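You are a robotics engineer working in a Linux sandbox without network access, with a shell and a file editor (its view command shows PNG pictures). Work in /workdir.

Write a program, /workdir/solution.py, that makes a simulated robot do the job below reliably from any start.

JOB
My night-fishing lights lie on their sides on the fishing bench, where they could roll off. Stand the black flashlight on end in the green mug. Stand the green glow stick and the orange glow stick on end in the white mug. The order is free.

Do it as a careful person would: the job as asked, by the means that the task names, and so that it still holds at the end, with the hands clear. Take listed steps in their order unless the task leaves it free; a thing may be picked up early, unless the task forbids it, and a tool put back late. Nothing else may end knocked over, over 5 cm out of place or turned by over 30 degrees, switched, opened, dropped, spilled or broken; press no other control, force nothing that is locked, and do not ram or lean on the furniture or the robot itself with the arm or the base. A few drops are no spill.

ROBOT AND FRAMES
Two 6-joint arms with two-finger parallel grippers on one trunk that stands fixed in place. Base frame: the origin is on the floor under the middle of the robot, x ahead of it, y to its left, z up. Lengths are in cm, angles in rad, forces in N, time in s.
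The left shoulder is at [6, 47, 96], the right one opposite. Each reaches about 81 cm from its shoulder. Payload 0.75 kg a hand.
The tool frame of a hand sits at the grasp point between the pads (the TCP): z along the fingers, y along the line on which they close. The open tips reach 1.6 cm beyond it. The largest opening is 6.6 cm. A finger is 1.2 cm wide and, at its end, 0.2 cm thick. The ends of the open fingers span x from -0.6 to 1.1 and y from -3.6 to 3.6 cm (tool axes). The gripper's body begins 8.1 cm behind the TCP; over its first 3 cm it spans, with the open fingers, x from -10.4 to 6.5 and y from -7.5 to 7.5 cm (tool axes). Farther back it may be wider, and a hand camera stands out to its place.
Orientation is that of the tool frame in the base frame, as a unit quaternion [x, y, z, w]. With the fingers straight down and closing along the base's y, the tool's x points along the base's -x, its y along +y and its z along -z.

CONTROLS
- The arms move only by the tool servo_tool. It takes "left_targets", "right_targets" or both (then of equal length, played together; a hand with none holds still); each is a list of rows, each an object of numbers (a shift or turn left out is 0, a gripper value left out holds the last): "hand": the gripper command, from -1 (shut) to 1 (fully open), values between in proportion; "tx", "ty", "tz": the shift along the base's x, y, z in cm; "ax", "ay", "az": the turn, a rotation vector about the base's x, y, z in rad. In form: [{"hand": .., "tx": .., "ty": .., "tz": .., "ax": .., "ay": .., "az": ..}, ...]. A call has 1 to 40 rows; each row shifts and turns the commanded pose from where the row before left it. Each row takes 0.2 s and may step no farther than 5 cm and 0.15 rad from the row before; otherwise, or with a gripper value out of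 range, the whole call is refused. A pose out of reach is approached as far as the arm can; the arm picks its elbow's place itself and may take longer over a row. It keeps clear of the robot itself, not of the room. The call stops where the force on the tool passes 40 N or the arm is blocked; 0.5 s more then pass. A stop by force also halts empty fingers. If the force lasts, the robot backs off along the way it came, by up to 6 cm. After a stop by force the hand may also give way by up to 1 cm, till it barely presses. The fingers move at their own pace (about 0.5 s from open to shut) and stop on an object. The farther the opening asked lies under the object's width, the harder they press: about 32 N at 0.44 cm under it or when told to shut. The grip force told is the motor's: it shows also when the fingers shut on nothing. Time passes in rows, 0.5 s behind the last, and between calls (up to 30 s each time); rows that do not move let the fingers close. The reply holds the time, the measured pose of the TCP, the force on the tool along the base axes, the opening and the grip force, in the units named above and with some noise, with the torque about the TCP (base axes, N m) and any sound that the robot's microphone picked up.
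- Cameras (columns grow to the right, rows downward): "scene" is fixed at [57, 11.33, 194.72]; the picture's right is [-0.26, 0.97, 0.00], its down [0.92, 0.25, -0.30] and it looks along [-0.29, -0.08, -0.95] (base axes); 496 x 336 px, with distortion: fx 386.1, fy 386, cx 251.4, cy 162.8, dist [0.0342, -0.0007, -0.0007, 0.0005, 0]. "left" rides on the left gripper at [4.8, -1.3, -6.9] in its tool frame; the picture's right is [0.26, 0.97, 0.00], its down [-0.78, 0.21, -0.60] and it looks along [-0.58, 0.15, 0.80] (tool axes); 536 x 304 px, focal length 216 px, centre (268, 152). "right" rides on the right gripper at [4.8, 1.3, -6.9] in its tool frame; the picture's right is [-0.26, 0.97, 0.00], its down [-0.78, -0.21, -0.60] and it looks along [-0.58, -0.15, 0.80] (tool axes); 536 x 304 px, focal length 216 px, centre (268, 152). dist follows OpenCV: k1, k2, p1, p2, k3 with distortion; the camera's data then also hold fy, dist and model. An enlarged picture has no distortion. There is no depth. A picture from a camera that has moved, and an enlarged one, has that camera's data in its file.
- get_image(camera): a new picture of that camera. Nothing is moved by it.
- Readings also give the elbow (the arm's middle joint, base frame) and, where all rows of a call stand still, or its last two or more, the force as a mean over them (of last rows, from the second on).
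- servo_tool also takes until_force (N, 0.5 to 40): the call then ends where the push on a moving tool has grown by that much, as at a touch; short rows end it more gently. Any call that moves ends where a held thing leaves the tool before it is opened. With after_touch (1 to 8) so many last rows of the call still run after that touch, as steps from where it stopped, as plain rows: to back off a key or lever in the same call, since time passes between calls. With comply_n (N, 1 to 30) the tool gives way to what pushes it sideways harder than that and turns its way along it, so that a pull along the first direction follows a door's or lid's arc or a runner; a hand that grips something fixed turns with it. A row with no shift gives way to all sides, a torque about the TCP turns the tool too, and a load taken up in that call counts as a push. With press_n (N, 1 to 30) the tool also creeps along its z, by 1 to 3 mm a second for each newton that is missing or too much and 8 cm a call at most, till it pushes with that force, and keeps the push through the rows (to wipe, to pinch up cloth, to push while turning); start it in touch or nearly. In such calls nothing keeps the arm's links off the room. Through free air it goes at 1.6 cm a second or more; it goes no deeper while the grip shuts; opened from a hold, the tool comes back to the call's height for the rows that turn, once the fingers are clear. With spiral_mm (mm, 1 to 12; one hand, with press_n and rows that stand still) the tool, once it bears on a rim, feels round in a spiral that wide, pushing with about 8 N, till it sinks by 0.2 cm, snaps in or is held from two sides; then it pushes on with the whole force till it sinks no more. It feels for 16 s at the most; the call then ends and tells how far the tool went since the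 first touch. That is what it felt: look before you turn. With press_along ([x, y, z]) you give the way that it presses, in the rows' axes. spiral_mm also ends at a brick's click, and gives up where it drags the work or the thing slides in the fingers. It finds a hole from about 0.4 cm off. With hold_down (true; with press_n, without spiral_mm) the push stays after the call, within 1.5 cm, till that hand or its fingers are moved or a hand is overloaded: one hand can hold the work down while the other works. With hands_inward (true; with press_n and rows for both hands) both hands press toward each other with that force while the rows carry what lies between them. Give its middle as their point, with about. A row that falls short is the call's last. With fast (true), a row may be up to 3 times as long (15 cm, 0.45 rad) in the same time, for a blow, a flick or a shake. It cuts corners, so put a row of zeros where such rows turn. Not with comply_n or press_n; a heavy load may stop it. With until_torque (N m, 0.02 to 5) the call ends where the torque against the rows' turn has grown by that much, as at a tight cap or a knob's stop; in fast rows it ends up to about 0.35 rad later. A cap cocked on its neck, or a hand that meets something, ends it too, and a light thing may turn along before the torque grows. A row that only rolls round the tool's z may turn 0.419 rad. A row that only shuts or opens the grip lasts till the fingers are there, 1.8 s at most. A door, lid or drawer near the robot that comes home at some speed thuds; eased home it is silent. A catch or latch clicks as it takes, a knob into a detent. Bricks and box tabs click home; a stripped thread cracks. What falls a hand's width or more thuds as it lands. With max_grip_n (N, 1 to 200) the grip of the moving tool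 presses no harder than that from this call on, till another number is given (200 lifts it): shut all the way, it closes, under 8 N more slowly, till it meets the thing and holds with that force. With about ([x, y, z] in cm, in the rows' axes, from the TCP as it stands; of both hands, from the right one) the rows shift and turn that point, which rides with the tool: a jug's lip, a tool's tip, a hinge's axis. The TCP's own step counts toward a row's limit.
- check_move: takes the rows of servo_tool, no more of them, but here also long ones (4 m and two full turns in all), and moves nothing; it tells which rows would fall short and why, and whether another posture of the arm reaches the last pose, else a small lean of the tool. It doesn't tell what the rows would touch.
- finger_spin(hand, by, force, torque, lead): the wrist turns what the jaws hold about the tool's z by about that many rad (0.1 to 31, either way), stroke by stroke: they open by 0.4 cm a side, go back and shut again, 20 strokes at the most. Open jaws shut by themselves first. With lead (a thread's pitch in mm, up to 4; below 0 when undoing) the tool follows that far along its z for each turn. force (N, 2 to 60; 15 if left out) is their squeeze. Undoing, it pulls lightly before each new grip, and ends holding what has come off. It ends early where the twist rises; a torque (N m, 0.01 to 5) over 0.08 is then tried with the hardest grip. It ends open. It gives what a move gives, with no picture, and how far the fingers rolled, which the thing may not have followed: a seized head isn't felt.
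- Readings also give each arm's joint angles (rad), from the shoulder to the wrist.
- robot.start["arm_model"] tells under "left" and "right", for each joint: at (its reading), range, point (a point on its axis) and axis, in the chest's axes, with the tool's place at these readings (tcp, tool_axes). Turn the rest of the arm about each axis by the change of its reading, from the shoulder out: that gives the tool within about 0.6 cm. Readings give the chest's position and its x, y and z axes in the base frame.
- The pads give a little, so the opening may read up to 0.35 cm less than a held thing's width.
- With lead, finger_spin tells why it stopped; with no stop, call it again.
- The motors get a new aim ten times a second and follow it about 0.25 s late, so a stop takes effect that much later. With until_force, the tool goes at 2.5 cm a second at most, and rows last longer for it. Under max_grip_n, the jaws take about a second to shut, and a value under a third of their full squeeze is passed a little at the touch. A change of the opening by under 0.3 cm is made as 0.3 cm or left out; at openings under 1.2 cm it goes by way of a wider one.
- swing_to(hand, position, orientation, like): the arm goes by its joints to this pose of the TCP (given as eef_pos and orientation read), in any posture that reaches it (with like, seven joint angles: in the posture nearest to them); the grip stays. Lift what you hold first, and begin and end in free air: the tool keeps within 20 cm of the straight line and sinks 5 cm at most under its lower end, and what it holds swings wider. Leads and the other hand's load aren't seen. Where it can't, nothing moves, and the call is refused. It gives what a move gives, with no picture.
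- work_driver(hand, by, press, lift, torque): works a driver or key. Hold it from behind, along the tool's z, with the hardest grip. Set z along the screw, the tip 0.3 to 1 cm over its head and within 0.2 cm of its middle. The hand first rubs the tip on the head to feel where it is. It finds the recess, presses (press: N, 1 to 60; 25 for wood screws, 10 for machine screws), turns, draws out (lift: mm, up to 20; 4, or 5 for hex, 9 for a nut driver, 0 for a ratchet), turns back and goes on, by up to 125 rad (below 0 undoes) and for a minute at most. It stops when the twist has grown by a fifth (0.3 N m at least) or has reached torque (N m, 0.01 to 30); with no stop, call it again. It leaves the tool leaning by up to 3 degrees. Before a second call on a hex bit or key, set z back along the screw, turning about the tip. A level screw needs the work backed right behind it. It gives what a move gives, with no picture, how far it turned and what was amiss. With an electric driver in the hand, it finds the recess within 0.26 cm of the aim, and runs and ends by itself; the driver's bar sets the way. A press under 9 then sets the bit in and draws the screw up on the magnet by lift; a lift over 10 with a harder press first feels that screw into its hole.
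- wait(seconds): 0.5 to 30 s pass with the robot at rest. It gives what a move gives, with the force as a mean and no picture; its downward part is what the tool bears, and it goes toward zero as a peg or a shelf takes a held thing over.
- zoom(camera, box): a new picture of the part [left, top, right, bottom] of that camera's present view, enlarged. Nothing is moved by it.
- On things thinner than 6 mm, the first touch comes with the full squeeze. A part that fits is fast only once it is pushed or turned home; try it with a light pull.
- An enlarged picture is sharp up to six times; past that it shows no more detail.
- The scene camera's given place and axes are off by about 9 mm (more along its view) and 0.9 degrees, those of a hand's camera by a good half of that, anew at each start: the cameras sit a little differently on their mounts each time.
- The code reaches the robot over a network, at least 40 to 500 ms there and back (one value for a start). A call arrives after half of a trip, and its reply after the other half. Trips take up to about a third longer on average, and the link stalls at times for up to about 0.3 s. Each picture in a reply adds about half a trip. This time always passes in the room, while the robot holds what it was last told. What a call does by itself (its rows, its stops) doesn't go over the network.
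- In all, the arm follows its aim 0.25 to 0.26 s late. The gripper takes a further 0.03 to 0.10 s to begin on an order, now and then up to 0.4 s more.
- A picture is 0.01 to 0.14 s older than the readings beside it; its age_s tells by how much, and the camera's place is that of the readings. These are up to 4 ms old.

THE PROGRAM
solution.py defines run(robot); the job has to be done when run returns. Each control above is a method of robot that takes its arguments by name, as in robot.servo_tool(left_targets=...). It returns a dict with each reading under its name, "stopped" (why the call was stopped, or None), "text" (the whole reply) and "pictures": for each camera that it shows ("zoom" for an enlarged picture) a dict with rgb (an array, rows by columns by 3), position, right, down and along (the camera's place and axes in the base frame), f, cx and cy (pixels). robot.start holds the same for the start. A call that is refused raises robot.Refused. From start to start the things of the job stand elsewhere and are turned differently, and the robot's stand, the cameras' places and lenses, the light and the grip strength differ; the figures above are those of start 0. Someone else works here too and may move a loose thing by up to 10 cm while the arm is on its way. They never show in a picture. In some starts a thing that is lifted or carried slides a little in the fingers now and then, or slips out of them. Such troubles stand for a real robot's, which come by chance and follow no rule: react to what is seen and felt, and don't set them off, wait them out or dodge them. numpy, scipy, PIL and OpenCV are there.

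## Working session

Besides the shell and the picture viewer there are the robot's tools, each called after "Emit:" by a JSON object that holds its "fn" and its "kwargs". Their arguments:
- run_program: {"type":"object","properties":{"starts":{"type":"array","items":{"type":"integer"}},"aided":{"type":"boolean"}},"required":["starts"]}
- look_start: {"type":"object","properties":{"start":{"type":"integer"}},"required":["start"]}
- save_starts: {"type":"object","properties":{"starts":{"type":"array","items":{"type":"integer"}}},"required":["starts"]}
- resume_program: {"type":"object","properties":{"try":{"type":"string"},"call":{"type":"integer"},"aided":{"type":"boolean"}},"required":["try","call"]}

Start 0 reads:
t: 0.0
left_eef_pos: [30.13, 47.03, 118.3]
left_orientation: [0.001, 1.0, -0.001, -0.003]
left_contact_force: [0.5, -0.8, -0.2]
left_ft_torque: [0.0, 0.04, 0.01]
left_width: 6.6
left_grasp_force: 0.0
left_joint angles: [-0.002, -0.304, 0.0, 1.468, 0.002, 1.986, -0.003]
left_elbow: [2.7, 47.01, 126.41]
right_eef_pos: [29.6, -19.55, 118.65]
right_orientation: [0.0, 1.0, -0.004, -0.004]
right_contact_force: [0.1, -0.4, 1.1]
right_ft_torque: [0.02, 0.03, 0.02]
right_width: 6.6
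right_grasp_force: 0.0
right_joint angles: [0.86, 0.127, 0.0, 0.97, 0.0, 2.054, 0.86]
right_elbow: [12.29, -39.61, 124.99]
chest position: [-0.01, 0.01, 96.0]
chest axes: [[1.0, -0.0004, 0.0], [0.0004, 1.0, 0.0], [0.0, 0.0, 1.0]]
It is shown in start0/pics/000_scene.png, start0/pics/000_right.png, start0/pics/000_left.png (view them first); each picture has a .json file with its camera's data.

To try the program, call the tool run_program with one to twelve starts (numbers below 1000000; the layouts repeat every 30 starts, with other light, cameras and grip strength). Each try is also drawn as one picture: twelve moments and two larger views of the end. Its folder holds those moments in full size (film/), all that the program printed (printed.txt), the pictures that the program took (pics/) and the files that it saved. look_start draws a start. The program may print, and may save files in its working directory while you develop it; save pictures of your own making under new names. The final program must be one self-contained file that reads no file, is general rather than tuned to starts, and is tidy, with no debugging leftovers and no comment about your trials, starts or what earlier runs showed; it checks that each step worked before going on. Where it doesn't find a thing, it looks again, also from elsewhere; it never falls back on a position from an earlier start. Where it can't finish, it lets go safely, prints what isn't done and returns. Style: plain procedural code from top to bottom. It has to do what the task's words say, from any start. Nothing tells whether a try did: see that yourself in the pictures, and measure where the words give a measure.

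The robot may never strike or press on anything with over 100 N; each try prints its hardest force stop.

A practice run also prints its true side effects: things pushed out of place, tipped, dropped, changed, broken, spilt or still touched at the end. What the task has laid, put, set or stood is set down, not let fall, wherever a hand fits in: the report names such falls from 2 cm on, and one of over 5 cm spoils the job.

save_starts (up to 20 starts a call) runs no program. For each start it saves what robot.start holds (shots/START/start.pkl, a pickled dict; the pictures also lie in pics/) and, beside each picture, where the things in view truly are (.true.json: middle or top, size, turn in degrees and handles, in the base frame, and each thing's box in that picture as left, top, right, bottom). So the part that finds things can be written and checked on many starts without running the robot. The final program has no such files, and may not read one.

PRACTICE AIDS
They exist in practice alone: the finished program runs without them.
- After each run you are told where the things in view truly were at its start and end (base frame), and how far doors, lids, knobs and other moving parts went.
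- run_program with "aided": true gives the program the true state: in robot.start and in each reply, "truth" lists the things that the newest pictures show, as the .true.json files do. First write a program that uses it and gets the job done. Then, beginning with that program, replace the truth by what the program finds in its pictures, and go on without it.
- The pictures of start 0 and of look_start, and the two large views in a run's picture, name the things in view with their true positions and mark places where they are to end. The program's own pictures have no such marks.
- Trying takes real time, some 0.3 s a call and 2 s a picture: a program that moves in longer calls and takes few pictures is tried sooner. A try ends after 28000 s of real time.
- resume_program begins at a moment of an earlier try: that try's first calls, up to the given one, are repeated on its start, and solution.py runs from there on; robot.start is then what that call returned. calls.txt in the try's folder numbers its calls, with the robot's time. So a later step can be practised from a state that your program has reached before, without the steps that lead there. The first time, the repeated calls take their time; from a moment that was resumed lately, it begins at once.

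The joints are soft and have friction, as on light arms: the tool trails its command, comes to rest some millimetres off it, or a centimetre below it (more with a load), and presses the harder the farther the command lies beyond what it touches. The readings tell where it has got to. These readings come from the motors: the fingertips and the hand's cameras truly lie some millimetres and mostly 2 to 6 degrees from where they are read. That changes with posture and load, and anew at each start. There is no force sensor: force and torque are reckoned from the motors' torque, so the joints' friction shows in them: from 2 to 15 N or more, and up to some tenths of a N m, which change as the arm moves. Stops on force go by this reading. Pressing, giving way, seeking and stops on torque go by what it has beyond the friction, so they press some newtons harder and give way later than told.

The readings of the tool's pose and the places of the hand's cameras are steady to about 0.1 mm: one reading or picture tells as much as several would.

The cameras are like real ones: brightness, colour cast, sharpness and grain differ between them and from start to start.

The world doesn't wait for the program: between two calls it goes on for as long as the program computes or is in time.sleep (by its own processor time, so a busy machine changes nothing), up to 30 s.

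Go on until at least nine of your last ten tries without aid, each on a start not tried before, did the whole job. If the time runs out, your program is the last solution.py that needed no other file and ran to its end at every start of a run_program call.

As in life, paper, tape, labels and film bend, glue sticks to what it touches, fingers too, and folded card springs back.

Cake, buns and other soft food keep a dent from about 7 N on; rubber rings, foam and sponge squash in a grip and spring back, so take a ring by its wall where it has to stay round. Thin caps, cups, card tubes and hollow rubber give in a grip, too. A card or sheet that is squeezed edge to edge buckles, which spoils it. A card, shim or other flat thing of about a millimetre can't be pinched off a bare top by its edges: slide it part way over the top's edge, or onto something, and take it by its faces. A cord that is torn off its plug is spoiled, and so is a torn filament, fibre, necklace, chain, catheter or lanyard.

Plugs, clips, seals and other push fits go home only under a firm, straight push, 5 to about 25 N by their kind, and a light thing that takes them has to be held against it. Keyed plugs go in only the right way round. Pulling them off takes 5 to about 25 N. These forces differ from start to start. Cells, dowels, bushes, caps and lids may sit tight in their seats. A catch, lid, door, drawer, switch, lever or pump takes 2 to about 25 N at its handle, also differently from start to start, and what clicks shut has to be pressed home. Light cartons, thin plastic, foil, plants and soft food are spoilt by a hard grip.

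```bash
cd /workdir; ls -laR . | head -50; cat start0/pics/*.json; nproc; python3 -c "import cv2, scipy, numpy; print(cv2.__version__, scipy.__version__, numpy.__version__)"
```

```text
.:
total 16
drwxr-xr-x  4 agent agent 4096 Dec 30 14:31 .
drwxr-xr-x 22 root  root  4096 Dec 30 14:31 ..
drwxr-xr-x  2 agent agent 4096 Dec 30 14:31 pics
drwxr-xr-x  3 agent agent 4096 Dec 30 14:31 start0

./pics:
total 8
drwxr-xr-x 2 agent agent 4096 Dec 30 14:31 .
drwxr-xr-x 4 agent agent 4096 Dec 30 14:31 ..

./start0:
total 12
drwxr-xr-x 3 agent agent 4096 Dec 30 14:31 .
drwxr-xr-x 4 agent agent 4096 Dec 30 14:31 ..
drwxr-xr-x 2 agent agent 4096 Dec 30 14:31 pics

./start0/pics:
total 740
drwxr-xr-x 2 agent agent   4096 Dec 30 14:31 .
drwxr-xr-x 3 agent agent   4096 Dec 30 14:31 ..
-rw-r--r-- 1 agent agent    196 Jan  1  1970 000_left.json
-rw-r--r-- 1 agent agent 235331 Jan  1  1970 000_left.png
-rw-r--r-- 1 agent agent    198 Jan  1  1970 000_right.json
-rw-r--r-- 1 agent agent 254295 Jan  1  1970 000_right.png
-rw-r--r-- 1 agent agent    274 Jan  1  1970 000_scene.json
-rw-r--r-- 1 agent agent 238890 Jan  1  1970 000_scene.png
{"position": [25.34, 45.81, 125.25], "right": [-0.2537, 0.9673, 0.0008], "down": [0.7799, 0.2041, 0.5917], "along": [0.5722, 0.1507, -0.8061], "f": 216.1, "cx": 268.0, "cy": 152.0, "age_s": 0.051}{"position": [24.78, -18.3, 125.78], "right": [0.2573, 0.9663, -0.0094], "down": [0.7793, -0.2018, 0.5933], "along": [0.5715, -0.1599, -0.8048], "f": 216.1, "cx": 268.0, "cy": 152.0, "age_s": 0.023}{"position": [57.0, 11.33, 194.72], "right": [-0.2577, 0.9662, 0.0], "down": [0.9213, 0.2457, -0.3013], "along": [-0.2911, -0.0776, -0.9535], "f": 386.1, "cx": 251.4, "cy": 162.8, "fy": 386.0, "dist": [0.0342, -0.0007, -0.0007, 0.0005, 0], "model": "radial", "age_s": 0.094}2
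4.12.0 1.16.1 2.3.5
```

View /workdir/start0/pics/000_scene.png

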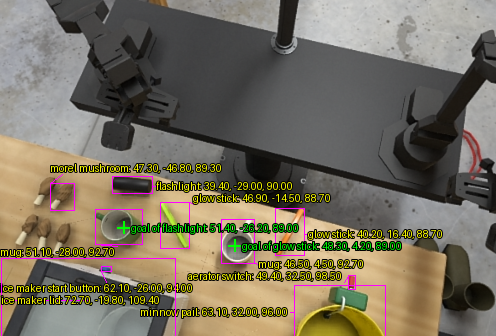

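View /workdir/start0/pics/000_right.png

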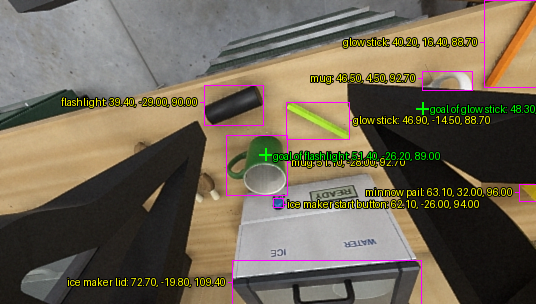

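View /workdir/start0/pics/000_left.png

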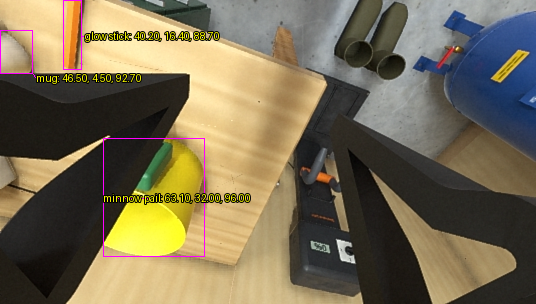

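Emit:
{"fn": "save_starts", "kwargs": {"starts": [0,1,2,3,4,5,6,7,8,9,10,11,12,13,14,15,16,17,18,19]}}

```text
shots/0: start.pkl, pics/000_scene.true.json, pics/000_right.true.json, pics/000_left.true.json
shots/1: start.pkl, pics/000_scene.true.json, pics/000_right.true.json, pics/000_left.true.json
shots/2: start.pkl, pics/000_scene.true.json, pics/000_right.true.json, pics/000_left.true.json
shots/3: start.pkl, pics/000_scene.true.json, pics/000_right.true.json, pics/000_left.true.json
shots/4: start.pkl, pics/000_scene.true.json, pics/000_right.true.json, pics/000_left.true.json
shots/5: start.pkl, pics/000_scene.true.json, pics/000_right.true.json, pics/000_left.true.json
shots/6: start.pkl, pics/000_scene.true.json, pics/000_right.true.json, pics/000_left.true.json
shots/7: start.pkl, pics/000_scene.true.json, pics/000_right.true.json, pics/000_left.true.json
shots/8: start.pkl, pics/000_scene.true.json, pics/000_right.true.json, pics/000_left.true.json
shots/9: start.pkl, pics/000_scene.true.json, pics/000_right.true.json, pics/000_left.true.json
shots/10: start.pkl, pics/000_scene.true.json, pics/000_right.true.json, pics/000_left.true.json
shots/11: start.pkl, pics/000_scene.true.json, pics/000_right.true.json, pics/000_left.true.json
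shots/12: start.pkl, pics/000_scene.true.json, pics/000_right.true.json, pics/000_left.true.json
shots/13: start.pkl, pics/000_scene.true.json, pics/000_right.true.json, pics/000_left.true.json
shots/14: start.pkl, pics/000_scene.true.json, pics/000_right.true.json, pics/000_left.true.json
shots/15: start.pkl, pics/000_scene.true.json, pics/000_right.true.json, pics/000_left.true.json
shots/16: start.pkl, pics/000_scene.true.json, pics/000_right.true.json, pics/000_left.true.json
shots/17: start.pkl, pics/000_scene.true.json, pics/000_right.true.json, pics/000_left.true.json
shots/18: start.pkl, pics/000_scene.true.json, pics/000_right.true.json, pics/000_left.true.json
shots/19: start.pkl, pics/000_scene.true.json, pics/000_right.true.json, pics/000_left.true.json
```

```bash
cd /workdir; ls shots shots/0 shots/0/pics; cat shots/0/pics/000_scene.true.json; python3 -c "
import pickle
d=pickle.load(open('shots/0/start.pkl','rb'))
def show(d,ind=0):
    for k,v in d.items():
        if isinstance(v,dict):
            print(' '*ind+str(k)+':'); show(v,ind+2)
        elif hasattr(v,'shape'): print(' '*ind,k,v.shape, v if v.size<10 else '')
        else: print(' '*ind,k,repr(v))
show(d)
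"
```

```text
shots:
0
1
10
11
12
13
14
15
16
17
18
19
2
3
4
5
6
7
8
9

shots/0:
pics
start.pkl

shots/0/pics:
000_left.json
000_left.png
000_left.true.json
000_right.json
000_right.png
000_right.true.json
000_scene.json
000_scene.png
000_scene.true.json
{"time_s": 0.0, "things": [{"name": "flashlight", "centre": [39.4, -29.0, 90.0], "size": [10.0, 4.0, 4.0], "yaw": 99.0, "tilt": 0, "foot_top_z": [88.0, 92.0], "box": [112, 176, 152, 193]}, {"name": "mug", "centre": [51.1, -28.0, 92.7], "size": [11.6, 7.8, 9.5], "yaw": -100.0, "tilt": 0, "foot_top_z": [88.0, 97.5], "handles": [[50.2, -33.3, 93.5]], "box": [95, 209, 142, 244]}, {"name": "glow stick", "centre": [46.9, -14.5, 88.7], "size": [14.0, 1.6, 1.4], "yaw": -133.0, "tilt": 0, "foot_top_z": [88.0, 89.4], "box": [160, 202, 189, 248]}, {"name": "mug", "centre": [46.5, 4.5, 92.7], "size": [11.6, 7.8, 9.5], "yaw": 171.0, "tilt": 0, "foot_top_z": [88.0, 97.5], "handles": [[41.2, 5.3, 93.5]], "box": [221, 219, 254, 263]}, {"name": "glow stick", "centre": [40.2, 16.4, 88.7], "size": [14.0, 1.6, 1.4], "yaw": 165.0, "tilt": 0, "foot_top_z": [88.0, 89.4], "box": [275, 208, 304, 255]}, {"name": "aerator switch", "centre": [49.4, 32.5, 98.5], "handles": [[48.6, 32.5, 98.1]], "moves": "turns", "axis": [0.0, 1.0, 0.0], "pivot": [51.1, 32.5, 99.3], "now": -0.0, "shut_open": [0.0, 50.0], "box": [348, 275, 355, 289]}, {"name": "minnow pail", "centre": [63.1, 32.0, 96.0], "size": [20.0, 23.2, 16.0], "yaw": -90.0, "tilt": 0, "foot_top_z": [88.0, 104.0], "box": [294, 285, 385, 339]}, {"name": "ice maker start button", "centre": [62.1, -26.0, 94.0], "handles": [[61.7, -26.0, 94.0]], "moves": "slides", "axis": [1.0, 0.0, 0.0], "now": -0.0, "shut_open": [0.0, 0.4], "box": [101, 266, 111, 271]}, {"name": "morel mushroom", "centre": [47.3, -46.8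, 89.3], "size": [8.5, 3.2, 2.7], "yaw": 164.0, "tilt": 0, "foot_top_z": [88.0, 90.7], "box": [50, 183, 74, 210]}, {"name": "ice maker lid", "centre": [72.7, -19.8, 109.4], "handles": [[64.8, -19.8, 113.0]], "moves": "turns", "axis": [0.0, 1.0, 0.0], "pivot": [83.2, -12.0, 109.5], "now": -0.0, "shut_open": [0.0, 100.0], "box": [1, 258, 175, 340]}]} stopped None
 text 't: 0.0\nleft_eef_pos: [30.13, 47.03, 118.3]\nleft_orientation: [0.001, 1.0, -0.001, -0.003]\nleft_contact_force: [0.5, -0.8, -0.2]\nleft_ft_torque: [0.0, 0.04, 0.01]\nleft_width: 6.6\nleft_grasp_force: 0.0\nleft_joint angles: [-0.002, -0.304, 0.0, 1.468, 0.002, 1.986, -0.003]\nleft_elbow: [2.7, 47.01, 126.41]\nright_eef_pos: [29.6, -19.55, 118.65]\nright_orientation: [0.0, 1.0, -0.004, -0.004]\nright_contact_force: [0.1, -0.4, 1.1]\nright_ft_torque: [0.02, 0.03, 0.02]\nright_width: 6.6\nright_grasp_force: 0.0\nright_joint angles: [0.86, 0.127, 0.0, 0.97, 0.0, 2.054, 0.86]\nright_elbow: [12.29, -39.61, 124.99]\nchest position: [-0.01, 0.01, 96.0]\nchest axes: [[1.0, -0.0004, 0.0], [0.0004, 1.0, 0.0], [0.0, 0.0, 1.0]]'
 t 0.0
 left_eef_pos [30.13, 47.03, 118.3]
 left_orientation [0.001, 1.0, -0.001, -0.003]
 left_contact_force [0.5, -0.8, -0.2]
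 left_ft_torque [0.0, 0.04, 0.01]
 left_width 6.6
 left_grasp_force 0.0
 left_joint angles [-0.002, -0.304, 0.0, 1.468, 0.002, 1.986, -0.003]
 left_elbow [2.7, 47.01, 126.41]
 right_eef_pos [29.6, -19.55, 118.65]
 right_orientation [0.0, 1.0, -0.004, -0.004]
 right_contact_force [0.1, -0.4, 1.1]
 right_ft_torque [0.02, 0.03, 0.02]
 right_width 6.6
 right_grasp_force 0.0
 right_joint angles [0.86, 0.127, 0.0, 0.97, 0.0, 2.054, 0.86]
 right_elbow [12.29, -39.61, 124.99]
 chest position [-0.01, 0.01, 96.0]
 chest axes [[1.0, -0.0004, 0.0], [0.0004, 1.0, 0.0], [0.0, 0.0, 1.0]]
pictures:
  scene:
     position (3,) [ 57.    11.33 194.72]
     right (3,) [-0.2577  0.9662  0.    ]
     down (3,) [ 0.9213  0.2457 -0.3013]
     along (3,) [-0.2911 -0.0776 -0.9535]
     f 386.1
     cx 251.4
     cy 162.8
     fy 386.0
     dist (5,) [ 0.0342 -0.0007 -0.0007  0.0005  0.    ]
     model 'radial'
     age_s 0.094
     rgb (336, 496, 3) 
  right:
     position (3,) [ 24.78 -18.3  125.78]
     right (3,) [ 0.2573  0.9663 -0.0094]
     down (3,) [ 0.7793 -0.2018  0.5933]
     along (3,) [ 0.5715 -0.1599 -0.8048]
     f 216.1
     cx 268.0
     cy 152.0
     age_s 0.023
     rgb (304, 536, 3) 
  left:
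     position (3,) [ 25.34  45.81 125.25]
     right (3,) [-2.537e-01  9.673e-01  8.000e-04]
     down (3,) [0.7799 0.2041 0.5917]
     along (3,) [ 0.5722  0.1507 -0.8061]
     f 216.1
     cx 268.0
     cy 152.0
     age_s 0.051
     rgb (304, 536, 3) 
arm_model:
  left:
     at [-0.00209, -0.30421, 0.0, 1.46782, 0.00122, 1.98549, -0.00332]
     range [[-3.05433, 3.05433], [-1.81514, 1.22173], [0.0, 0.0], [0.03491, 3.10669], [-3.05433, 3.05433], [-1.8326, 2.19911], [-3.05433, 3.05433]]
     point [[6.0, 47.0, -4.8], [6.0, 47.0, 0.0], [6.0, 47.0, 0.0], [2.69, 46.99, 30.41], [21.06, 47.03, 38.33], [30.24, 47.05, 42.29], [30.16, 47.04, 31.81]]
     axis [[0.0, 0.0, -1.0], [-0.0021, 1.0, 0.0], [0.0, 0.0, 0.0], [-0.0021, 1.0, 0.0], [-0.9182, -0.002, -0.3961], [-0.0016, 1.0, -0.0012], [0.0074, 0.0012, 1.0]]
     slides [False, False, False, False, False, False, False]
     tcp [30.1, 47.03, 22.31]
     tool_axes [[-1.0, 0.0009, 0.0066], [0.0009, 1.0, -0.0012], [-0.0066, -0.0012, -1.0]]
  right:
     at [0.8608, 0.12741, 0.0, 0.9711, -0.00017, 2.05425, 0.8601]
     range [[-3.05433, 3.05433], [-1.81514, 1.22173], [0.0, 0.0], [0.03491, 3.10669], [-3.05433, 3.05433], [-1.8326, 2.19911], [-3.05433, 3.05433]]
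     point [[6.0, -47.0, -4.81], [6.0, -47.0, 0.0], [6.0, -47.0, 0.0], [12.34, -39.63, 29.0], [23.94, -26.12, 38.1], [29.75, -19.37, 42.65], [29.67, -19.46, 32.17]]
     axis [[0.0, 0.0, 1.0], [-0.7584, 0.6518, 0.0], [0.0, 0.0, 0.0], [-0.7584, 0.6518, 0.0], [0.5804, 0.6754, 0.4549], [-0.7584, 0.6518, -0.0001], [-0.0072, -0.0086, -0.9999]]
     slides [False, False, False, False, False, False, False]
     tcp [29.61, -19.54, 22.67]
     tool_axes [[-1.0, 0.0001, 0.0065], [0.0, 1.0, -0.0086], [-0.0065, -0.0086, -0.9999]]
```

Emit:
{"fn": "save_starts", "kwargs": {"starts": [20,21,22,23,24,25,26,27,28,29,30,31,32,33,34,35,36,37,38,39]}}

```text
shots/20: start.pkl, pics/000_scene.true.json, pics/000_right.true.json, pics/000_left.true.json
shots/21: start.pkl, pics/000_scene.true.json, pics/000_right.true.json, pics/000_left.true.json
shots/22: start.pkl, pics/000_scene.true.json, pics/000_right.true.json, pics/000_left.true.json
shots/23: start.pkl, pics/000_scene.true.json, pics/000_right.true.json, pics/000_left.true.json
shots/24: start.pkl, pics/000_scene.true.json, pics/000_right.true.json, pics/000_left.true.json
shots/25: start.pkl, pics/000_scene.true.json, pics/000_right.true.json, pics/000_left.true.json
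shots/26: start.pkl, pics/000_scene.true.json, pics/000_right.true.json, pics/000_left.true.json
shots/27: start.pkl, pics/000_scene.true.json, pics/000_right.true.json, pics/000_left.true.json
shots/28: start.pkl, pics/000_scene.true.json, pics/000_right.true.json, pics/000_left.true.json
shots/29: start.pkl, pics/000_scene.true.json, pics/000_right.true.json, pics/000_left.true.json
shots/30: start.pkl, pics/000_scene.true.json, pics/000_right.true.json, pics/000_left.true.json
shots/31: start.pkl, pics/000_scene.true.json, pics/000_right.true.json, pics/000_left.true.json
shots/32: start.pkl, pics/000_scene.true.json, pics/000_right.true.json, pics/000_left.true.json
shots/33: start.pkl, pics/000_scene.true.json, pics/000_right.true.json, pics/000_left.true.json
shots/34: start.pkl, pics/000_scene.true.json, pics/000_right.true.json, pics/000_left.true.json
shots/35: start.pkl, pics/000_scene.true.json, pics/000_right.true.json, pics/000_left.true.json
shots/36: start.pkl, pics/000_scene.true.json, pics/000_right.true.json, pics/000_left.true.json
shots/37: start.pkl, pics/000_scene.true.json, pics/000_right.true.json, pics/000_left.true.json
shots/38: start.pkl, pics/000_scene.true.json, pics/000_right.true.json, pics/000_left.true.json
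shots/39: start.pkl, pics/000_scene.true.json, pics/000_right.true.json, pics/000_left.true.json
```

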